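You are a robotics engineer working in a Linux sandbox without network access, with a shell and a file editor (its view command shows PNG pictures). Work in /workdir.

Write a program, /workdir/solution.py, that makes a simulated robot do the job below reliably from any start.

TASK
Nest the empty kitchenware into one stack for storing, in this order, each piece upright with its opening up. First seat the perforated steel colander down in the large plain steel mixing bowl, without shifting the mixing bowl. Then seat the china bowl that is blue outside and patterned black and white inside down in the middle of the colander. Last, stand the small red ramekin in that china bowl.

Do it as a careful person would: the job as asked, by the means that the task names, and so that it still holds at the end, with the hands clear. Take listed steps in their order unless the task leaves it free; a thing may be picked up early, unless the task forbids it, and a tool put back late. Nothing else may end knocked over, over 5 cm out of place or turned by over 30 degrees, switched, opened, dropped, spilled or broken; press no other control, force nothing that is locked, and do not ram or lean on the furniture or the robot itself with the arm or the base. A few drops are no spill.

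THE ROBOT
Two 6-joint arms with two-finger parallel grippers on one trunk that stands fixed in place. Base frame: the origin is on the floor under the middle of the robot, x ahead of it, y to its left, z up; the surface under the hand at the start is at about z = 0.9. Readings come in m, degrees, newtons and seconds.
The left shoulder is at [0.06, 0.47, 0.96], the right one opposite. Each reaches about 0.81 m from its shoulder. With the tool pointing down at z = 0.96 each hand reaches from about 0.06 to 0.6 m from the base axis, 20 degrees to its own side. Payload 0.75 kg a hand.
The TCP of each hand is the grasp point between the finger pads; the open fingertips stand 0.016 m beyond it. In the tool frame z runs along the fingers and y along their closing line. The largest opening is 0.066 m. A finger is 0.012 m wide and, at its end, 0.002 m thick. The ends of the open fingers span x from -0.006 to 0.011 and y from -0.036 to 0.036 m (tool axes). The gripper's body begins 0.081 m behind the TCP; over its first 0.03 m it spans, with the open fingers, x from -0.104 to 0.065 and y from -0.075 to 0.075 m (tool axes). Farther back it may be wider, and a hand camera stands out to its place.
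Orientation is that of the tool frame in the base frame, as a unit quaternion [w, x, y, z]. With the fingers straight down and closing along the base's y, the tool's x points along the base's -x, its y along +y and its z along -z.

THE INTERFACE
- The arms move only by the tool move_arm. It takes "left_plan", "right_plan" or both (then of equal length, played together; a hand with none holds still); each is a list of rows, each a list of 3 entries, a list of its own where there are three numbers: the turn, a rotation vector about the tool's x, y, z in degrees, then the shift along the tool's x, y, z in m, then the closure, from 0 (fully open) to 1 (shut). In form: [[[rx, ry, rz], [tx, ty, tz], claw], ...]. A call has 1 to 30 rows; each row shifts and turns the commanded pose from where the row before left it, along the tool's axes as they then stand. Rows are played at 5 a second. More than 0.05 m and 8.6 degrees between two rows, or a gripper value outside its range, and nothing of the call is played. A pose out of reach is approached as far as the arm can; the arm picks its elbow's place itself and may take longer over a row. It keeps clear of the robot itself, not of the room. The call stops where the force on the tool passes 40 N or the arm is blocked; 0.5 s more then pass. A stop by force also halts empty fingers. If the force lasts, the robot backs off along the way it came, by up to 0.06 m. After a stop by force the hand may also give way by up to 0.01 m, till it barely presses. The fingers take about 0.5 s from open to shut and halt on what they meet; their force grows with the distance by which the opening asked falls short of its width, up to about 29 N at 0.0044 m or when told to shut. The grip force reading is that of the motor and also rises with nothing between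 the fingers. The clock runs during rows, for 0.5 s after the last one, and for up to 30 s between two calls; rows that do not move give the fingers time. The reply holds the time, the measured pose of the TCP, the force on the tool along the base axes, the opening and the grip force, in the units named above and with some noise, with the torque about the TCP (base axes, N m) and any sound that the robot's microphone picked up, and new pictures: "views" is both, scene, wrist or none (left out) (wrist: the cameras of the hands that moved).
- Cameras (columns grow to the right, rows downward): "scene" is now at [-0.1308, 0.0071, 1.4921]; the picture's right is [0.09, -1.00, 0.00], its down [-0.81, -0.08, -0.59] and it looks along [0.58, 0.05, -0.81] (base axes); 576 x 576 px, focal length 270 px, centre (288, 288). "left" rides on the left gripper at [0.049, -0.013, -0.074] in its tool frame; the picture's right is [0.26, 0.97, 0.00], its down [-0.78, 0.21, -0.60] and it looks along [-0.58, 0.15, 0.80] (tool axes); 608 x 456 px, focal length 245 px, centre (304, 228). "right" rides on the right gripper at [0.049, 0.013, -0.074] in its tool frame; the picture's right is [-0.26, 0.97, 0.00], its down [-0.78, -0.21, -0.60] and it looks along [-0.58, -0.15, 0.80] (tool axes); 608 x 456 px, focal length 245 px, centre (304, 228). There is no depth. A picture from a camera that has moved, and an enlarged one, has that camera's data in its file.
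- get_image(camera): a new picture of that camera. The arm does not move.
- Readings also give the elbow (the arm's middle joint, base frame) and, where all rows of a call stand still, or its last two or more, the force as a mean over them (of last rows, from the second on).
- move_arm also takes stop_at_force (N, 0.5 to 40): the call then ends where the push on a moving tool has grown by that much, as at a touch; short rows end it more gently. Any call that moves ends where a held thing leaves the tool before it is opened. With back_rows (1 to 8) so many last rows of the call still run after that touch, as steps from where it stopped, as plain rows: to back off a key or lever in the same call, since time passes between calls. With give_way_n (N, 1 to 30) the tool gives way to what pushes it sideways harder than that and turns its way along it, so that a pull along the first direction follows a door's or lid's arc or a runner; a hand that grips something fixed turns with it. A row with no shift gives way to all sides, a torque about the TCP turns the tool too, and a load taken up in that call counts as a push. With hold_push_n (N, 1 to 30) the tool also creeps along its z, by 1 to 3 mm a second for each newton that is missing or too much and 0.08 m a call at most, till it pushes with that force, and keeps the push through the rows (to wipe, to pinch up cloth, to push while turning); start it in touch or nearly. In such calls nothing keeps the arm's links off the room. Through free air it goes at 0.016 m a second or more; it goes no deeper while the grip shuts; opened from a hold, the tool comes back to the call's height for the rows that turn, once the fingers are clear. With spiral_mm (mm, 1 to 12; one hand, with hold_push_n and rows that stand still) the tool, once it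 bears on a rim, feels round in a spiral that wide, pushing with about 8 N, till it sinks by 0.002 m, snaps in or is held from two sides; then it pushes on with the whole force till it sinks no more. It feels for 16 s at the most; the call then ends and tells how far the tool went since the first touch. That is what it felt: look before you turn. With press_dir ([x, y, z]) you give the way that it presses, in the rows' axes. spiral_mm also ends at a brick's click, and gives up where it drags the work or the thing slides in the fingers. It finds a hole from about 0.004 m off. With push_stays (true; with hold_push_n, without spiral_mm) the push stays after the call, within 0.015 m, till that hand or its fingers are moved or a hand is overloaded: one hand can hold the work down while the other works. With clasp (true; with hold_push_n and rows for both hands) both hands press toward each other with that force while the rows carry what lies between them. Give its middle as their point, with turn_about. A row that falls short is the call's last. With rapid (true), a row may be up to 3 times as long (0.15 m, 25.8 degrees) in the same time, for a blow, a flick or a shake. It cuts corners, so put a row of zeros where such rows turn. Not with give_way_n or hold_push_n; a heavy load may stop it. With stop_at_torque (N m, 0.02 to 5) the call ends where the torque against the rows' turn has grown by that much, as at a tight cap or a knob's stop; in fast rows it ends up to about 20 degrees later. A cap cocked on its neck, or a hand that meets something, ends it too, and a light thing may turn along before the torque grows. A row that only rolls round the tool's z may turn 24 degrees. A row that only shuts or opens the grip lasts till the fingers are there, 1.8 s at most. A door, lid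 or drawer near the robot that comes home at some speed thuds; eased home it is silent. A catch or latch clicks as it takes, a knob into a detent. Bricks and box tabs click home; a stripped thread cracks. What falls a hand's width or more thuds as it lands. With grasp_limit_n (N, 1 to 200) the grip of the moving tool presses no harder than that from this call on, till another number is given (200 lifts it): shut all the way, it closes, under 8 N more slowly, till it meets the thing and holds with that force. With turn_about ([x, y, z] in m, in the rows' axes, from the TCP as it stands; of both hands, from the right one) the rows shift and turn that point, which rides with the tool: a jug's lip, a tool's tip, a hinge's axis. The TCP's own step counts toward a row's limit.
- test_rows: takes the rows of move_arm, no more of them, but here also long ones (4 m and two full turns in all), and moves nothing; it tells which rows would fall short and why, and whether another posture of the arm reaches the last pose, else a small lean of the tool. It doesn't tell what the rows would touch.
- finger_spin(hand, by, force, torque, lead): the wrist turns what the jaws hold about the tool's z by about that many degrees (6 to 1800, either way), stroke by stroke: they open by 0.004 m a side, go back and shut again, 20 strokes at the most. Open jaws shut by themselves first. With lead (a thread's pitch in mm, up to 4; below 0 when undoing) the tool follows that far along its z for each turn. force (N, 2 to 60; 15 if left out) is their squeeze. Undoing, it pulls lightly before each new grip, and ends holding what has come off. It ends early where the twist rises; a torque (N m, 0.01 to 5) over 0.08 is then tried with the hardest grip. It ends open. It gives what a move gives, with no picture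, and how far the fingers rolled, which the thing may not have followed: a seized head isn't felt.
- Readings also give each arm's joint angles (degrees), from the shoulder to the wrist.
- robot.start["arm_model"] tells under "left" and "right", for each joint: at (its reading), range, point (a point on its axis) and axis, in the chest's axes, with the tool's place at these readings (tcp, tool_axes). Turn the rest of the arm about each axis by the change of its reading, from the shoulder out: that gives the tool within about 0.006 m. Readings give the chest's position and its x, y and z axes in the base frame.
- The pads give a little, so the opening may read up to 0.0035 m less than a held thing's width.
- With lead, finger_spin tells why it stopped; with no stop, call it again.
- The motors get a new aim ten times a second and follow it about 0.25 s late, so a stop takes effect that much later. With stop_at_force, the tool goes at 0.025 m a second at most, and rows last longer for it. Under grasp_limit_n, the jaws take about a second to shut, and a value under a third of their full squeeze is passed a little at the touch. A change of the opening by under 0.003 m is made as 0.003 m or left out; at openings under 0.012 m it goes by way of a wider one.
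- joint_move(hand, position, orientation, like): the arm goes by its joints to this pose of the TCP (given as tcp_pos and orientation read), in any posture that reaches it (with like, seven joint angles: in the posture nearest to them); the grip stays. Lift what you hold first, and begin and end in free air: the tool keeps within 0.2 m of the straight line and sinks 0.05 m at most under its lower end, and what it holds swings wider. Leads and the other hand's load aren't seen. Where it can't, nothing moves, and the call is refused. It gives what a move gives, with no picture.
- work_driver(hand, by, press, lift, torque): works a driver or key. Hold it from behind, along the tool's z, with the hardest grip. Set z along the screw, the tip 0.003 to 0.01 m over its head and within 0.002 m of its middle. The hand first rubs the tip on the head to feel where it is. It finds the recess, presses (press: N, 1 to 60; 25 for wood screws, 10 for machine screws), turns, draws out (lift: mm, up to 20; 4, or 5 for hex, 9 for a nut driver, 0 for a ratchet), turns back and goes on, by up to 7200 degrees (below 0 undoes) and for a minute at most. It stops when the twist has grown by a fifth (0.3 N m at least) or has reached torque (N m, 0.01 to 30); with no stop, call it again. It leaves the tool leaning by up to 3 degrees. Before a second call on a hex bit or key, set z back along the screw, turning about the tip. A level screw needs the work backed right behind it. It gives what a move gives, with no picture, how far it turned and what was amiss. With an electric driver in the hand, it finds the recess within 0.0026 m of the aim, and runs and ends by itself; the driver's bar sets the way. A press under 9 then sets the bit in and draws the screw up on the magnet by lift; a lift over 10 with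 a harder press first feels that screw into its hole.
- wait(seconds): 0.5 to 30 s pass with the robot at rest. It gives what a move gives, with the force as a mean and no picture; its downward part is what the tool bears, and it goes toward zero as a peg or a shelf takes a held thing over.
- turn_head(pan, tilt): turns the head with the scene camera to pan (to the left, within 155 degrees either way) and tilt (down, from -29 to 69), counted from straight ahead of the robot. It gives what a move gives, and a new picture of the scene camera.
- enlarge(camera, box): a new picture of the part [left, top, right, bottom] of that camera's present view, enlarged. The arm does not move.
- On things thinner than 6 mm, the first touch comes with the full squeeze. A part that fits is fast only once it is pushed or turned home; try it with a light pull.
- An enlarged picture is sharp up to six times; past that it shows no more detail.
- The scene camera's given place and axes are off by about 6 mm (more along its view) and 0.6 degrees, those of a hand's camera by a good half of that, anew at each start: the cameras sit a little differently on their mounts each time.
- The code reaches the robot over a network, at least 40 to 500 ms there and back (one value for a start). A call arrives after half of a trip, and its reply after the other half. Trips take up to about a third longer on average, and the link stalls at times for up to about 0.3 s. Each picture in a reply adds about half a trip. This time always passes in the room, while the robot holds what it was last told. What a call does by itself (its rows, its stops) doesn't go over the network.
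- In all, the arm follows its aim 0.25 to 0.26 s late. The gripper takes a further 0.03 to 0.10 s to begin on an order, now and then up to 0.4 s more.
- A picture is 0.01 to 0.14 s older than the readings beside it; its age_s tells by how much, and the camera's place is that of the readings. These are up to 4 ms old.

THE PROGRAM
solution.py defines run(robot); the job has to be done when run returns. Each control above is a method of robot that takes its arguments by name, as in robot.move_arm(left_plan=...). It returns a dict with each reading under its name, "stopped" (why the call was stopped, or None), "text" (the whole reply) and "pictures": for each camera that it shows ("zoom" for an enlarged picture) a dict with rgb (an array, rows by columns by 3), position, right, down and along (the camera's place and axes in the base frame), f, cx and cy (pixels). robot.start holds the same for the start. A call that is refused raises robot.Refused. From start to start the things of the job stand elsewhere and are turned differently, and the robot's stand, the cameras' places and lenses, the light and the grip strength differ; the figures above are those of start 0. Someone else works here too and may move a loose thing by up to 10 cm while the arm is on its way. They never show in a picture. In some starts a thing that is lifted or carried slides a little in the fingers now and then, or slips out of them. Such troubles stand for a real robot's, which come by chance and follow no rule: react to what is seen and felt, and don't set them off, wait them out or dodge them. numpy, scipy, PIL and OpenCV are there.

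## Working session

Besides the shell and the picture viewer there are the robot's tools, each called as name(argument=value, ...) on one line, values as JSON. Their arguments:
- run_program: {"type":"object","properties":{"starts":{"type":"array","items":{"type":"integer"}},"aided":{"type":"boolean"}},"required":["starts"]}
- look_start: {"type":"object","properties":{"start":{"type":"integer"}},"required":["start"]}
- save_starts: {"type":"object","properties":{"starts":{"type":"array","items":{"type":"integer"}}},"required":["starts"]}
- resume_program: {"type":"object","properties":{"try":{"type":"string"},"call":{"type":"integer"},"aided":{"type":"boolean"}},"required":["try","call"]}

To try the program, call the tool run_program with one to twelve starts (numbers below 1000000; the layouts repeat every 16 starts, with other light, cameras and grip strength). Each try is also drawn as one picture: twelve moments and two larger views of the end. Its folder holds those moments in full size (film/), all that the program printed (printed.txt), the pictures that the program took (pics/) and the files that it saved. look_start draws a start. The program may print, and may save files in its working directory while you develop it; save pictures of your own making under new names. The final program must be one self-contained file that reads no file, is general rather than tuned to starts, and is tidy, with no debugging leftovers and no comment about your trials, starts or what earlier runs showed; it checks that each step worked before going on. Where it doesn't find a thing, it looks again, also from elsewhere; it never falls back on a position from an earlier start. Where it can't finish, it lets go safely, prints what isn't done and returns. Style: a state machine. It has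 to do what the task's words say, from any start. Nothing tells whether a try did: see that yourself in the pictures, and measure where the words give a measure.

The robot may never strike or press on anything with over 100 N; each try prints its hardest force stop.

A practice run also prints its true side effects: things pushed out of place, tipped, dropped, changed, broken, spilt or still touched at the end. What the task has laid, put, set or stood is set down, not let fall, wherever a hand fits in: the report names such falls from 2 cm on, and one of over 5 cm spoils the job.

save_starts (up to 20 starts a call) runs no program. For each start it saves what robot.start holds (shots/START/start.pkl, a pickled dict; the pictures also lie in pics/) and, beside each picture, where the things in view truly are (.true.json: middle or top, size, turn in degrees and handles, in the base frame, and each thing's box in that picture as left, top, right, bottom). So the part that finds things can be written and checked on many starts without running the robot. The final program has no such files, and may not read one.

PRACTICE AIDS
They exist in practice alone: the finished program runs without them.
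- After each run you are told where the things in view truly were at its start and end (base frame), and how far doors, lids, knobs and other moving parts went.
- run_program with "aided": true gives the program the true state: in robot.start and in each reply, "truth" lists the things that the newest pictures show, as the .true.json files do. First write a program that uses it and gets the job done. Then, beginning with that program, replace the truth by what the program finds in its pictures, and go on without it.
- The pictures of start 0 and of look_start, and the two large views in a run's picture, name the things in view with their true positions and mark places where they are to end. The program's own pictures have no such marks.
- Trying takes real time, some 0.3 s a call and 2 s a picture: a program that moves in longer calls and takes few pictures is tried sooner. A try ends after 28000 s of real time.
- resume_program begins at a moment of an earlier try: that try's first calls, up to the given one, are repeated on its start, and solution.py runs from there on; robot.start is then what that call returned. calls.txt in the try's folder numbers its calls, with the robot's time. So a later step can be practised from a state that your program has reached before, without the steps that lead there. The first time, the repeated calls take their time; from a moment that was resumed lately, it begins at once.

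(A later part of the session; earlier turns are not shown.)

```bash
cd /workdir/dev && ls && cat mk.sh && wc -l p*.py dev_tail.py && cat p1_base.py p2_vision.py
```

```text
core.py
dev_tail.py
e1.py
e2.py
e3.py
fv.py
lib0.py
mk.sh
mont.py
old1
old2
old3
p1_base.py
p2_vision.py
p3_arm.py
p4_plan.py
p5_job.py
rel.py
sh.py
shifts.py
slips.py
summ.py
t1.py
t10.py
t11.py
t12.py
t13.py
t14.py
t15.py
t16.py
t17.py
t18.py
t19.py
t2.py
t20.py
t21.py
t22.py
t3.py
t4.py
t5.py
t6.py
t7.py
t8.py
t9.py
tools.py
#!/bin/sh
cd /workdir/dev
cat p1_base.py p2_vision.py p3_arm.py p4_plan.py p5_job.py > core.py
if [ "$1" = final ]; then cp core.py ../solution.py; else cat core.py dev_tail.py > ../solution.py; fi
python3 -m py_compile ../solution.py
  190 p1_base.py
  220 p2_vision.py
  164 p3_arm.py
  149 p4_plan.py
  464 p5_job.py
  102 dev_tail.py
 1289 total
"""Nest the colander, the china bowl and the ramekin in the steel mixing bowl.

Every piece is round, so it is found by fitting its rim to a picture, and it is
carried by a pinch on the side of its rim that faces the shoulder.
"""
from collections import namedtuple
from contextlib import suppress
from copy import copy
from dataclasses import dataclass
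from itertools import combinations, product

import cv2
import numpy as np
from scipy.spatial.transform import Rotation

UP = np.array([0.0, 0.0, 1.0])
COUNTER_Z = 0.9
WORK_AREA = ((0.17, 0.86), (-0.66, 0.62))       # x and y limits of the search
FULL_GAP = 0.066
TIP = 0.016                     # fingertips beyond the TCP

Rim = namedtuple('Rim', 'centre axis')      # middle of a piece's rim, and its up direction
Pose = namedtuple('Pose', 'p R')            # place, and axes as columns
Standing = namedtuple('Standing', 'ware rim')
UNMOVED = Pose(np.zeros(3), np.eye(3))

# A round edge, depth under the rim. It shows from where the way to the eye has more than
# the given share of the direction (outward, upward).
Ring = namedtuple('Ring', 'radius depth outward upward share', defaults=(0.0, 0.0, 0.0, -1.0))


@dataclass(frozen=True)
class Ware:
    """A round vessel. Lengths in m, heights from its foot, angles in degrees."""
    name: str
    rings: tuple                # the edges that a camera sees
    wall: tuple                 # (radius, height) of the outside, from the foot to the rim
    hollow: tuple               # the same for the inside
    pinch_depth: float = 0.0    # of the fingertips under the rim
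    pinch_lean: float = 0.0     # of the fingers from the piece's axis, with the wall
    thickness: float = 0.0      # of the wall
    release_gap: float = 0.0    # how far the fingers open inside the stack
    colour: str = ''            # of the outside, if it is not steel
    handle: tuple = ()          # (outward, sideways) along the wire of one of two handles

    @property
    def radius(self):
        return self.wall[-1][0]

    @property
    def height(self):
        return self.wall[-1][1]

    @property
    def extent(self):
        return max([self.radius] + [np.hypot(*corner) for corner in self.handle])

    def radius_at(self, height):
        radii, heights = np.transpose(self.wall)
        return np.interp(height, heights, radii)

    def floor_at(self, radius):
        return np.interp(radius, *np.transpose(self.hollow))


MIXING_BOWL = Ware(
    'mixing bowl', rings=(Ring(0.1298), Ring(0.1215, 0.004, -0.45, 0.89, 0.4)),
    wall=((0.047, 0), (0.063, 0.01), (0.085, 0.03), (0.102, 0.055), (0.115, 0.085), (0.1225, 0.12), (0.13, 0.125)),
    hollow=((0.045, 0.002), (0.06, 0.0095), (0.083, 0.03), (0.1, 0.055), (0.113, 0.085), (0.121, 0.121), (0.128, 0.125)))
COLANDER = Ware(
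    'colander', rings=(Ring(0.1203), Ring(0.1122, 0.004, -0.45, 0.89, 0.4)),
    wall=((0.06, 0), (0.056, 0.02), (0.082, 0.04), (0.096, 0.06), (0.107, 0.085), (0.113, 0.12), (0.12, 0.125)),
    hollow=((0.05, 0.023), (0.077, 0.04), (0.091, 0.06), (0.102, 0.085), (0.111, 0.121), (0.118, 0.125)),
    pinch_depth=0.026, pinch_lean=14, thickness=0.002, release_gap=0.034,
    handle=((0.12, -0.032), (0.142, -0.026), (0.147, -0.019), (0.147, 0.019), (0.142, 0.026), (0.12, 0.032)))
CHINA_BOWL = Ware(
    'china bowl', rings=(Ring(0.0925),),
    wall=((0.04, 0), (0.045, 0.006), (0.064, 0.02), (0.079, 0.036), (0.089, 0.055), (0.094, 0.075)),
    hollow=((0.04, 0.0065), (0.058, 0.02), (0.074, 0.036), (0.085, 0.055), (0.091, 0.075)),
    pinch_depth=0.026, pinch_lean=16, thickness=0.004, release_gap=0.014, colour='blue')
RAMEKIN = Ware(
    'ramekin', rings=(Ring(0.043), Ring(0.0418, 0.046, 1.0, 0.0, 0.15)),
    wall=((0.04, 0), (0.043, 0.005), (0.045, 0.046)),
    hollow=((0.036, 0.005), (0.041, 0.046)),
    pinch_depth=0.018, pinch_lean=4, thickness=0.005, release_gap=0.018, colour='red')
ORDER = (MIXING_BOWL, COLANDER, CHINA_BOWL, RAMEKIN)


# ---------------------------------------------------------------- geometry

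def unit(v):
    return v / np.maximum(np.linalg.norm(v, axis=-1, keepdims=True), 1e-12)


def dot(a, b):
    return np.sum(a * b, axis=-1)


def level_distance(a, b):
    return np.linalg.norm((a - b)[..., :2], axis=-1)


def turn(vector):
    return Rotation.from_rotvec(vector).as_matrix()


def turn_vector(matrix):
    return Rotation.from_matrix(matrix).as_rotvec()


def degrees_between(a, b):
    return np.degrees(np.arccos(np.clip(dot(a, b), -1, 1)))


def swing(a, b):
    """The least rotation that takes the direction a to b."""
    return turn(unit(np.cross(a, b)) * np.radians(degrees_between(a, b)))


def wrapped(angle):
    return (angle + np.pi) % (2 * np.pi) - np.pi


def bearing(vector):
    return np.arctan2(vector[1], vector[0])


def heading(angle):
    return np.array([np.cos(angle), np.sin(angle), 0.0])


def round_angles(count):
    return np.arange(count) * 2 * np.pi / count


def plane_axes(axis):
    """Two directions across an axis; the base's x and y for an upright one."""
    first = unit(np.cross([0.0, 1.0, 1e-6], axis))
    return first, np.cross(axis, first)


def spokes(axis, angles):
    """Directions across one axis or many, at these angles round it."""
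    first, second = plane_axes(axis)
    return np.cos(angles)[:, None] * first[..., None, :] + np.sin(angles)[:, None] * second[..., None, :]


def placed(pose, points):
    return pose.p + points @ pose.R.T


def chained(outer, inner):
    return Pose(placed(outer, inner.p), outer.R @ inner.R)


def inverse(pose):
    return Pose(-pose.R.T @ pose.p, pose.R.T)


def rim_of(frame):
    return Rim(frame.p, frame.R[:, 2])


def rim_frame(rim, outward):
    """The frame at the middle of a rim, with z along its axis and x toward the pinch."""
    x = unit(outward - rim.axis * (outward @ rim.axis))
    return Pose(rim.centre, np.column_stack([x, np.cross(rim.axis, x), rim.axis]))


def foot_of(ware, rim):
    return rim.centre - ware.height * rim.axis


def rim_points(ware, rim):
    return rim.centre + ware.extent * spokes(rim.axis, round_angles(24))


def ware_points(ware):
    """Points all over the outside of a piece, in its rim frame."""
    heights = np.unique(np.r_[np.arange(0, ware.height, 0.005), np.array(ware.wall)[:, 1]])
    rings = ware.radius_at(heights)[:, None, None] * spokes(UP, round_angles(36))
    return (rings + (heights - ware.height)[:, None, None] * UP).reshape(-1, 3)


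def handle_points(ware, angle):
    """Points along the wire of both handles in the rim frame, if one of them is at this angle from its x."""
    corners = np.array(ware.handle)
    wire = np.concatenate([np.linspace(a, b, 6, endpoint=False) for a, b in zip(corners, corners[1:])])[2:]
    wire = np.concatenate([wire, -wire])
    return wire[:, :1] * heading(angle) + wire[:, 1:] * heading(angle + np.pi / 2) - 0.005 * UP


# ---------------------------------------------------------------- pictures

def sample(image, pixels):
    """Values of an image at any array of pixel places; zero outside it."""
    flat = np.clip(np.nan_to_num(pixels), -9, 9999).astype(np.float32).reshape(-1, 2)
    count = len(flat)
    flat = np.pad(flat, ((0, -count % 512), (0, 0))).reshape(-1, 512, 2)
    values = cv2.remap(image, flat, None, cv2.INTER_LINEAR).reshape((-1,) + image.shape[2:])
    return values[:count].reshape(pixels.shape[:-1] + image.shape[2:])


class View:
    """A picture with its camera, its thinned edges and the part of it that nothing known hides."""

    def __init__(self, picture):
        self.rgb = np.asarray(picture['rgb'], np.float32)
        self.eye = np.array(picture['position'], float)
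        self.axes = np.array([picture[key] for key in ('right', 'down', 'along')], float)
        self.focal = float(picture['f'])
        self.middle = np.array([picture['cx'], picture['cy']], float) - 0.5
        self.free = np.ones(self.rgb.shape[:2], np.float32)
        self.fields = {}

    def move(self, motion):
        self.eye, self.axes = placed(motion, self.eye), self.axes @ motion.R.T

    def depth(self, points):
        return np.maximum((points - self.eye) @ self.axes[2], 1e-3)

    def pixel(self, points):
        return (points - self.eye) @ self.axes[:2].T * (self.focal / self.depth(points))[..., None] + self.middle

    def at_height(self, point, z):
        """Where the line of sight through a point meets a height."""
        return self.eye + (point - self.eye) * (z - self.eye[2]) / (point[2] - self.eye[2])

    def cover(self, points, margin):
        """The part of the picture behind the convex body with these corners, and margin (m) round it."""
        covered = np.zeros_like(self.free)
        points = points[self.depth(points) > 0.004]
        if len(points) > 2:
            hull = cv2.convexHull(np.clip(self.pixel(points), -9999, 9999).astype(np.int32))
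            cv2.fillConvexPoly(covered, hull, 1)
            cv2.polylines(covered, [hull], True, 1, 1 + int(2 * margin * self.focal / self.depth(points).max()))
        return covered

    def hide(self, covered):
        self.free, self.fields = self.free * (1 - covered), {}

    def past(self, ware, rim):
        """This view without what a piece hides."""
        view = copy(self)
        view.hide(self.cover(placed(rim_frame(rim, self.eye - rim.centre), ware_points(ware)), 0.002))
        return view

    def into(self, ware, rim):
        """This view without the near wall of a piece, for a look at what is in it."""
        frame, points = rim_frame(rim, self.eye - rim.centre), ware_points(ware)
        opening = rim.centre + (ware.radius - 0.005) * spokes(rim.axis, round_angles(72))
        view = copy(self)
        view.hide(self.cover(placed(frame, points[points[:, 0] > 0]), 0.002) * (1 - self.cover(opening, 0)))
        return view

    def edges(self, blur):
        """Thin edges, as their strength times the cosine and sine of twice their normal's angle."""
        if not self.fields:
            image = cv2.GaussianBlur(np.log(self.rgb + 14), (0, 0), 1.0)
            gx = cv2.Sobel(image, cv2.CV_32F, 1, 0, scale=1 / 8)
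            gy = cv2.Sobel(image, cv2.CV_32F, 0, 1, scale=1 / 8)
            field = cv2.GaussianBlur(np.dstack([dot(gx, gx) - dot(gy, gy), 2 * dot(gx, gy)]), (0, 0), 0.8)
            power = np.linalg.norm(field, axis=-1)
            angle = np.arctan2(field[..., 1], field[..., 0]) / 2
            step = np.dstack([np.cos(angle), np.sin(angle)])
            grid = np.dstack(np.meshgrid(np.arange(power.shape[1]), np.arange(power.shape[0])))
            crest = (power >= sample(power, grid + step)) & (power > sample(power, grid - step))
            floor = max(0.045 ** 2, 6 * np.median(power))
            self.fields[0] = (field * (crest * self.free / (power + floor))[..., None]).astype(np.float32)
        if blur not in self.fields:
            self.fields[blur] = cv2.GaussianBlur(self.fields[0], (0, 0), blur) * float(blur * np.sqrt(2 * np.pi))
        return self.fields[blur]

    def share_of(self, colour, points):
        """For each row of points, the share of those in free view that have this colour."""
        pixels = self.pixel(points)
        red, green, blue = np.moveaxis(sample(self.rgb, pixels) + 3, -1, 0)
        if colour == 'blue':
            hit = (blue > 1.5 * red) & (blue > 1.15 * green)
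        elif colour == 'red':
            hit = (red > 2.3 * green) & (red > 2.0 * blue)
        else:
            hit = (blue > 0.6 * red) & (blue < 1.3 * red) & (green > 25)
        seen = sample(self.free, pixels) > 0.5
        return (hit & seen).sum(-1) / np.maximum(seen.sum(-1), 0.3 * seen.shape[-1])


class Outline:
    """Rows of points with the direction of an edge through each, as a view would show them."""

    def __init__(self, view, points, tangents):
        self.view, self.points = view, points
        self.normals = unit(np.cross(tangents, points - view.eye))
        across = self.normals @ view.axes[:2].T
        self.metres = np.linalg.norm(across, axis=-1) * view.depth(points) / view.focal
        self.across = unit(across)
        self.pixels = view.pixel(points)
        self.seen = sample(view.free, self.pixels) > 0.5

    @classmethod
    def of_rims(cls, view, ware, centres, axes, count):
        """The rim edges of a piece, one row for each pose."""
        radial = np.tile(spokes(axes, round_angles(count)), (1, len(ware.rings), 1))
        radius, depth, outward, upward, share = np.repeat(np.array(ware.rings), count, 0).T[..., None]
        axes = axes[:, None]
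        points = centres[:, None] + radius * radial - depth * axes
        outline = cls(view, points, np.cross(axes, radial))
        outline.seen &= dot(outward * radial + upward * axes, unit(view.eye - points)) > share[:, 0]
        return outline

    def response(self, blur, offsets):
        """How much edge of the right direction lies so many pixels beside each point."""
        field = sample(self.view.edges(blur), self.pixels[:, :, None] + offsets[:, None] * self.across[:, :, None])
        x, y = self.across[..., :1], self.across[..., 1:]
        return np.clip(field[..., 0] * (x * x - y * y) + field[..., 1] * 2 * x * y, 0, None) * self.seen[..., None]

    def hits(self, blur):
        """For each row, how many of its points lie on edges."""
        return np.minimum(self.response(blur, np.zeros(1))[..., 0] / 0.8, 1).sum(1)


def support(outlines, blur, least=0.3):
    """For each row of the outlines, the share of it in view that lies on edges; least is the share due in view."""
    seen = np.concatenate([outline.seen for outline in outlines], 1)
    return sum(outline.hits(blur) for outline in outlines) / np.maximum(seen.sum(1), least * seen.shape[1])


def fit_rim(views, ware, guess, shift, tilt, least=0.3, pivot=None):
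    """The pose that lays a piece's rim best on the edges of these views, or None if it doesn't show.

    shift (m; one figure, or one for each axis) and tilt (degrees, about the pivot) tell how far off the guess may be.
    """
    pivot = guess.centre if pivot is None else pivot
    spread = np.r_[np.broadcast_to(shift, 3), np.radians([tilt, tilt])]
    first, second = plane_axes(guess.axis)
    state = np.random.default_rng(0).normal(size=(150, 5)) * spread
    state[0] = 0
    offsets = np.arange(-3.0, 4.0)

    def poses():
        lean = state[:, 3:4] * first + state[:, 4:] * second
        return guess.centre + state[:, :3] + np.outer(lean @ (pivot - guess.centre), guess.axis), unit(guess.axis + lean)

    for blur, rounds, count, keep in ((6, 3, 48, 0.7), (3, 4, 48, 0.4), (1.6, 5, 96, 0.3), (1.0, 5, 180, 0)):
        for _ in range(rounds):
            centres, axes = poses()
            stiffness, force = np.diag(spread ** -2), -(state / spread ** 2)[..., None]
            for view in views:
                outline = Outline.of_rims(view, ware, centres, axes, count)
                pull = outline.response(blur, offsets * blur) ** 2 * np.exp(-offsets ** 2 / 6)
                total = pull.sum(-1) + 1e-9
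                miss = pull @ offsets / total * blur * outline.metres
                weight = np.minimum(total, 1) / (blur * outline.metres + 1e-6) ** 2 * 24 / count
                lever = outline.points - (pivot + state[:, None, :3])
                rise = dot(outline.normals, axes[:, None])
                slopes = np.dstack([outline.normals, -rise * (lever @ first), -rise * (lever @ second)])
                weighted = (slopes * weight[..., None]).transpose(0, 2, 1)
                stiffness, force = stiffness + weighted @ slopes, force + weighted @ miss[..., None]
            state = state + np.linalg.solve(stiffness, force)[..., 0]
        scores = support([Outline.of_rims(view, ware, *poses(), count) for view in views], max(blur * 0.7, 1.2), least)
        order = np.argsort(0.004 * np.sum((state / spread) ** 2, 1) - scores)[:max(1, int(keep * len(state)))]
        state = state[order]
    centres, axes = poses()
    return judged(ware, Rim(centres[0], axes[0]), scores[order[0]])


def judged(ware, rim, score):
    return rim if score > (0.5 if ware.colour else 0.33) else None


def colour_match(view, ware, centres, axis=UP):
    """How well places in a view show a piece's coloured wall (facing the camera) and its white inside."""
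    toward = unit(np.cross(axis, np.cross(view.eye - centres, axis)))[:, None]
    angles = np.linspace(-1.1, 1.1, 9)[:, None]
    near = np.cos(angles) * toward + np.sin(angles) * np.cross(axis, toward)
    outside = [centres[:, None] + ware.radius_at(ware.height - depth) * near - depth * axis for depth in (0.012, 0.022)]
    inside = [centres[:, None] - part * ware.radius * near for part in (0.6, 0.8)]
    return view.share_of(ware.colour, np.concatenate(outside, 1)) * view.share_of('white', np.concatenate(inside, 1))


def likely_places(view, ware, z, area, count):
    """The places in an area where a view is most like an upright piece with its rim at the height z."""
    step = 0.005
    xs, ys = (np.arange(low, high, step) for low, high in area)
    centres = np.stack(np.meshgrid(xs, ys, [z], indexing='ij'), -1).reshape(-1, 3)
    blur = float(np.clip(np.round(0.003 * view.focal / np.median(view.depth(centres)), 1), 1.2, 6))
    score = np.concatenate([support([Outline.of_rims(view, ware, part, UP[None], 40)], blur)
                            for part in np.array_split(centres, 1 + len(centres) // 4000)])
    if ware.colour:
        score = score * (0.3 + colour_match(view, ware, centres))
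    places = []
    for _ in range(count):
        places.append(centres[score.argmax()])
        score[level_distance(centres, places[-1]) < 0.6 * ware.radius] = -1
    return places


def looks_like_steel(view, ware, rim):
    """Steel mirrors the room, so it is not much brighter inside than the picture as a whole."""
    inside = np.concatenate([rim.centre + part * ware.radius * spokes(rim.axis, round_angles(24)) for part in (0.3, 0.5, 0.7)])
    return np.median(sample(view.rgb, view.pixel(inside))) < 2.4 * np.median(view.rgb)


def find_handles(view, ware, rim):
    """The bearing of a piece's pair of handles, and how well they show there."""
    angles = np.radians(np.arange(0.0, 180.0, 1.5))
    wires = placed(rim_frame(rim, heading(0)), np.array([handle_points(ware, angle) for angle in angles]))
    runs = np.gradient(wires.reshape(len(angles), 2, -1, 3), axis=2).reshape(wires.shape)
    score = support([Outline(view, wires, unit(runs))], 3.0)
    return angles[score.argmax()], score.max() - np.median(score)
```

```bash
cd /workdir/dev && cat p3_arm.py p4_plan.py
```

```text
# ---------------------------------------------------------------- the arms

EMPTY_GAP = 0.0007              # shut fingers that read less hold nothing
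EASE = 0.015                    # reach kept in hand where it can be: a straight arm reads its friction as a large force


def box(xs, ys, zs):
    return np.array(list(product(xs, ys, zs)), float)


def fingers(gap):
    """Corners of the two wedge-shaped fingers in the tool frame."""
    corners = np.concatenate([box((-0.004, 0.009), (0, 0.002), (TIP,)),
                              box((-0.028, 0.028), (0.005, 0.026), (-0.052,)),
                              box((-0.02, 0.02), (0.007, 0.026), (-0.08,))]) + [0, gap / 2, 0]
    return corners, corners * [1, -1, 1]


GRIPPER_BODY = (box((-0.021, 0.021), (-0.077, 0.077), (-0.079, -0.107)),        # rail
                box((0.02, 0.064), (-0.025, 0.025), (-0.074, -0.1)),            # hand camera
                box((-0.124, -0.04), (-0.025, 0.025), (-0.096, -0.145)),        # bracket opposite it
                box((-0.04, 0.04), (-0.035, 0.035), (-0.107, -0.22)))           # wrist


def hand_points(gap):
    """Points all over the gripper, in the tool frame."""
    points = [np.linspace(a, b, 25 if max(a[2], b[2]) > 0 else 7)
              for part in fingers(gap) + GRIPPER_BODY for a, b in combinations(part, 2)]
    points = np.unique(np.concatenate(points).round(4), axis=0)
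    return points[np.unique((points / [0.006, 0.002, 0.003]).round(), axis=0, return_index=True)[1]]


def opening_points(gap):
    """The same, with the way that the fingertips take as they open to this gap."""
    passed = np.concatenate([hand_points(part * gap) for part in (0.25, 0.5, 0.75)])
    return np.concatenate([hand_points(gap), passed[passed[:, 2] > TIP - 0.005]])


def backed(pose, distance):
    """The pose drawn back along the fingers."""
    return Pose(pose.p - distance * pose.R[:, 2], pose.R)


class Setback(Exception):
    """A step did not work."""


class Arm:
    """One arm: what it reaches, what it last read, and moves through poses of the TCP."""

    def __init__(self, robot, hand):
        self.robot, self.hand = robot, hand
        self.sign = 1 if hand == 'left' else -1
        model = robot.start['arm_model'][hand]
        shoulder, elbow, wrist = (np.array(model['point'][joint]) for joint in (1, 3, 5))
        self.shoulder = robot.start['chest position'] + shoulder @ np.array(robot.start['chest axes'])
        self.span = np.linalg.norm(elbow - shoulder) + np.linalg.norm(wrist - elbow) - 0.017
        self.hand_length = np.linalg.norm(model['tcp'] - wrist)
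        self.rest = Pose(self.shoulder + [0.24, 0, 0.2], np.diag([-1.0, 1.0, -1.0]))
        self.read(robot.start)
        self.aim = self.pose            # the commanded pose
        self.opening = FULL_GAP         # the commanded gap

    def read(self, reply):
        w, x, y, z = reply[self.hand + '_orientation']
        self.pose = Pose(np.array(reply[self.hand + '_tcp_pos']), Rotation.from_quat([x, y, z, w]).as_matrix())
        self.elbow = np.array(reply[self.hand + '_elbow'])
        self.gap = reply[self.hand + '_finger_gap']

    @property
    def holding(self):
        return self.opening == 0 and self.gap > EMPTY_GAP

    def wrist(self, pose):
        return pose.p - self.hand_length * pose.R[:, 2]

    def overreach(self, pose):
        """By how much a pose is too far away; below zero if it is within reach."""
        return np.linalg.norm(self.wrist(pose) - self.shoulder) - self.span

    def crowds_shoulder(self, pose):
        rail = placed(pose, GRIPPER_BODY[0])
        return level_distance(rail, self.shoulder).min() < 0.11 and rail[:, 2].min() < self.shoulder[2] + 0.15

    def leant(self, pose, pivot, ease=EASE):
        """The pose, turned about a point so that the wrist comes toward the shoulder, until it is within reach."""
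        step = turn(np.radians(1.0) * heading(bearing(self.shoulder - pivot) + np.pi / 2))
        for _ in range(50):
            if self.overreach(pose) <= -ease:
                break
            pose = Pose(pivot + step @ (pose.p - pivot), step @ pose.R)
        return pose

    def lookout(self, target):
        """A pose on this arm's side from which the hand camera looks down on a place."""
        inward = heading(bearing(self.shoulder - target))
        distance = np.clip(level_distance(self.shoulder, target) - 0.2, 0.1, 0.36)
        for height in np.arange(1.36, 1.2, -0.01):
            pitch = min(np.arctan2(height - target[2], distance) + np.radians(22), np.radians(100))
            along, sideways = -np.cos(pitch) * inward - np.sin(pitch) * UP, np.cross(inward, UP)
            axes = np.column_stack([np.cross(sideways, along), sideways, along])
            pose = Pose(target + distance * inward + (height - target[2]) * UP + axes @ [-0.05, 0, 0.075], axes)
            if self.overreach(pose) < -EASE:
                break
        return pose

    def parts(self):
        """The gripper and the forearm as convex bodies."""
        forearm = np.concatenate([joint + box(*[(-0.035, 0.035)] * 3) for joint in (self.wrist(self.pose), self.elbow)])
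        return [placed(self.pose, part) for part in fingers(self.gap) + GRIPPER_BODY] + [forearm]

    def row(self, goal):
        step = chained(inverse(self.aim), goal)
        self.aim = goal
        return [np.degrees(turn_vector(step.R)).tolist(), step.p.tolist(), 1 - self.opening / FULL_GAP]

    def play(self, poses):
        """Command these poses, one a row."""
        for first in range(0, len(poses), 30):
            before = self.aim
            try:
                reply = self.robot.move_arm(**{self.hand + '_plan': [self.row(p) for p in poses[first:first + 30]]})
            except self.robot.Refused as refusal:
                self.aim = before
                raise Setback(f'a move was refused: {refusal}')
            self.read(reply)
            if reply['stopped']:
                slipped = self.opening == 0 and not self.holding
                if not slipped and self.overreach(self.pose) > -2 * EASE:
                    self.span -= EASE / 2
                self.aim = self.pose
                raise Setback(f'a move was stopped: {reply["stopped"]}')

    def travel(self, goals, step=0.03):
        """Go through poses at up to step m a row, easing in and out."""
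        path = [self.aim] + goals
        turns = [turn_vector(a.R.T @ b.R) for a, b in zip(path, path[1:])]
        marks = np.cumsum([0] + [max(np.linalg.norm(b.p - a.p) / step,
                                     np.degrees(np.linalg.norm(spin)) / min(7.0, 300 * step), 1e-6)
                                 for a, b, spin in zip(path, path[1:], turns)])
        speeds = np.ones(int(np.ceil(marks[-1])) + 1)
        speeds[[0, -1]] = 0.5
        poses = []
        for mark in np.cumsum(speeds) / speeds.sum() * marks[-1]:
            leg = min(np.searchsorted(marks, mark), len(goals)) - 1
            part = (mark - marks[leg]) / (marks[leg + 1] - marks[leg])
            a, b = path[leg], path[leg + 1]
            poses.append(Pose(a.p + part * (b.p - a.p), a.R @ turn(part * turns[leg])))
        self.play(poses + poses[-1:])

    def steer(self, goals, step):
        """Travel with the command as far beyond each goal as the soft arm now trails it."""
        lead, twist = np.clip(self.aim.p - self.pose.p, -0.035, 0.035), self.aim.R @ self.pose.R.T
        self.travel([Pose(goal.p + lead, twist @ goal.R) for goal in goals], step)

    def set_gap(self, opening):
        self.opening = opening
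        self.play([self.aim] * 5)

    def park(self):
        if np.linalg.norm(self.aim.p - self.rest.p) > 0.01:
            self.travel([self.rest], 0.04)


# ---------------------------------------------------------------- planning

APPROACH_GAPS = (0.046, 0.03, 0.018)        # the widest that there is room for
HOVER = 0.045                   # fingertips over the rim for the look before a pinch
CLEARANCE = 0.04                # of what is carried, over the stack

# astride and grip are the tool's poses in the rim frame before and after the fingers shut, body the piece's points there.
Pinch = namedtuple('Pinch', 'arm outward astride grip cost gap body', defaults=(None, None))
Seating = namedtuple('Seating', 'frame side rise cost')


def headroom(points, things, margin):
    """How far points could sink before one comes within margin (sideways) of these pieces or the counter."""
    room = points[:, 2].min() - COUNTER_Z
    for ware, rim in things:
        offsets = points - rim.centre
        height = offsets @ rim.axis
        distance = np.sqrt(np.maximum(dot(offsets, offsets) - height ** 2, 0))
        over = distance < ware.extent + margin
        if over.any():
            room = min(room, np.min(height[over] + ware.height - ware.floor_at(distance[over] + margin)))
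    return room


def top_of(things):
    return max(rim_points(*thing)[:, 2].max() for thing in things)


def seat_in(taker, ware):
    """The rim of a piece that is seated in another."""
    return Rim(foot_of(*taker) + taker.ware.floor_at(ware.wall[0][0]) * taker.rim.axis + ware.height * UP, UP)


def nominal_grip(arm, ware, skew, lean=0.0):
    """The tool in the rim frame when it pinches the wall, leaning by skew along it and by lean more than it does."""
    half = ware.pinch_depth / 2
    on_wall = np.array([ware.radius_at(ware.height - half) - ware.thickness / 2, 0, -half])
    upright = np.column_stack([[0, arm.sign, 0], [arm.sign, 0, 0], -UP])
    axes = turn([0, np.radians(ware.pinch_lean + lean), 0]) @ turn([np.radians(arm.sign * skew), 0, 0]) @ upright
    return Pose(on_wall + (half - TIP) * axes[:, 2], axes)


def plan_seating(arm, ware, body, grip, read_grip, stack, side=None):
    """The lowest, most central and level pose for a held piece at which the fingers can open inside the stack.

    grip is the true pose of the tool in the rim frame, read_grip the one by the arm's readings;
    side is the bearing of the pinch, if that is settled.
    """
    foot = foot_of(ware, seat_in(stack[-1], ware))
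    home = bearing(arm.shoulder - foot)
    hand = placed(grip, opening_points(ware.release_gap))
    if side is None:
        choices = product(home + np.radians(np.arange(-70, 71, 10)), (*range(-24, 0, 3), *range(0, 13)), (0.0,))
    else:
        choices = product((side,), range(-24, 13), (-0.004, -0.002, 0.0, 0.002))
    seatings = []
    for side, tip, off in choices:
        axes = turn(side * UP) @ turn([0, -np.radians(tip), 0])
        frame = Pose(foot + off * heading(side) + ware.height * axes[:, 2], axes)
        touch = -headroom(placed(frame, body), stack, 0.0)
        rise = max(touch, 0.005 - headroom(placed(frame, hand), stack, 0.003))
        frame = Pose(frame.p + rise * UP, axes)
        over = arm.overreach(chained(frame, read_grip))
        cost = (rise + (rise - touch) + abs(off) + 0.0002 * abs(tip) + 0.001 * abs(wrapped(side - home))
                + 0.05 * max(0, over + 0.03) + 5 * max(0, over))
        seatings.append(Seating(frame, side, rise, cost))
    return min(seatings, key=lambda seating: seating.cost)


def plan_pinch(arm, ware, rim, handles, stack):
    """The most natural pinch on a piece that this arm reaches, clear of its handles and of the stack.

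    The fingers lean along the rim as much as the arm needs to reach into the stack afterwards.
    """
    body = ware_points(ware)
    grips = {skew: nominal_grip(arm, ware, skew) for skew in (0, 9, 18, 27)}
    costs = {skew: 0.00005 * skew + plan_seating(arm, ware, body, grip, grip, stack).cost for skew, grip in grips.items()}
    home = bearing(arm.shoulder - rim.centre)
    options = []
    for skew, lean in product(grips, range(0, 40, 3)):
        astride = nominal_grip(arm, ware, skew, lean)
        for off in range(-75, 76, 5):
            side = home + np.radians(off)
            if handles is not None and abs(wrapped(2 * (side - handles))) / 2 < np.radians(36):
                continue
            pose = chained(rim_frame(rim, heading(side)), astride)
            way_in = [pose, backed(pose, 0.035), backed(pose, ware.pinch_depth + HOVER)]
            over = max(map(arm.overreach, way_in))
            if over < 0 and not arm.crowds_shoulder(pose):
                cost = costs[skew] + 0.00002 * abs(off) + 0.5 * ware.radius * np.radians(lean) + 0.3 * max(0, over + EASE)
                options.append((Pinch(arm, heading(side), astride, grips[skew], cost), way_in))
    options.sort(key=lambda option: option[0].cost)
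    for gap in APPROACH_GAPS:
        points = hand_points(gap)
        for pinch, way_in in options:
            if pinch.cost > options[0][0].cost + 0.02:
                break
            if all(headroom(placed(step, points), stack, gap / 8) > 0.005 for step in way_in):
                if ware.handle:
                    body = np.concatenate([body, handle_points(ware, handles - bearing(pinch.outward))])
                return pinch._replace(cost=pinch.cost + 0.5 * (APPROACH_GAPS[0] - gap), gap=gap, body=body)
    return None


def carrying(arm, ware, grip, frame, ease=EASE):
    """The tool's pose for a held piece in this rim frame, tipped as much more as the arm needs to reach it."""
    return arm.leant(chained(frame, grip), frame.p - ware.height / 2 * frame.R[:, 2], ease)


def passing_over(arm, ware, grip, place, side, top, ease=EASE):
    """The tool's pose that holds a piece over a place, with the piece and the hand clear of the height top."""
    points = np.concatenate([placed(inverse(grip), ware_points(ware)), hand_points(0)])
    frame = Pose(np.r_[place[:2], top + CLEARANCE + ware.height], turn(side * UP))
    for _ in range(3):
        pose = carrying(arm, ware, grip, frame, ease)
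        frame = Pose(frame.p + (top + CLEARANCE - placed(pose, points)[:, 2].min()) * UP, frame.R)
    return pose


def rise_over(arm, ware, grip, stack):
    """Poses that lift a held piece higher than the stack; where the reach is short, toward the shoulder."""
    start = chained(arm.pose, inverse(grip))
    middle, side = start.p - ware.height / 2 * start.R[:, 2], bearing(start.R[:, 0])
    bottom, top = foot_of(ware, rim_of(start))[2], top_of(stack)
    inward = heading(bearing(arm.shoulder - middle))
    poses = []
    for z in np.linspace(min(bottom, top), top, 4):
        level = passing_over(arm, ware, grip, middle, side, z, ease=-np.inf)
        place = middle + inward * np.clip(1.2 * (arm.overreach(level) + EASE), 0, 0.7 * max(0, z + CLEARANCE - bottom))
        if any(level_distance(place, rim.centre) < other.extent + ware.extent + CLEARANCE for other, rim in stack):
            place = middle
        poses.append(passing_over(arm, ware, grip, place, side, z))
    return poses


def swing_over(arm, ware, grip, place, side, top):
    """Poses that carry a held piece to a place, on an arc round the shoulder."""
    start = chained(arm.pose, inverse(grip))
    a, b = start.p - ware.height / 2 * start.R[:, 2] - arm.shoulder, place - arm.shoulder
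    first_side = bearing(start.R[:, 0])
    poses = []
    for part in np.linspace(0, 1, 9)[1:]:
        angle = bearing(a) + part * wrapped(bearing(b) - bearing(a))
        distance = np.hypot(*a[:2]) + part * (np.hypot(*b[:2]) - np.hypot(*a[:2]))
        poses.append(passing_over(arm, ware, grip, arm.shoulder + distance * heading(angle),
                                  first_side + part * wrapped(side - first_side), top))
    return poses
```

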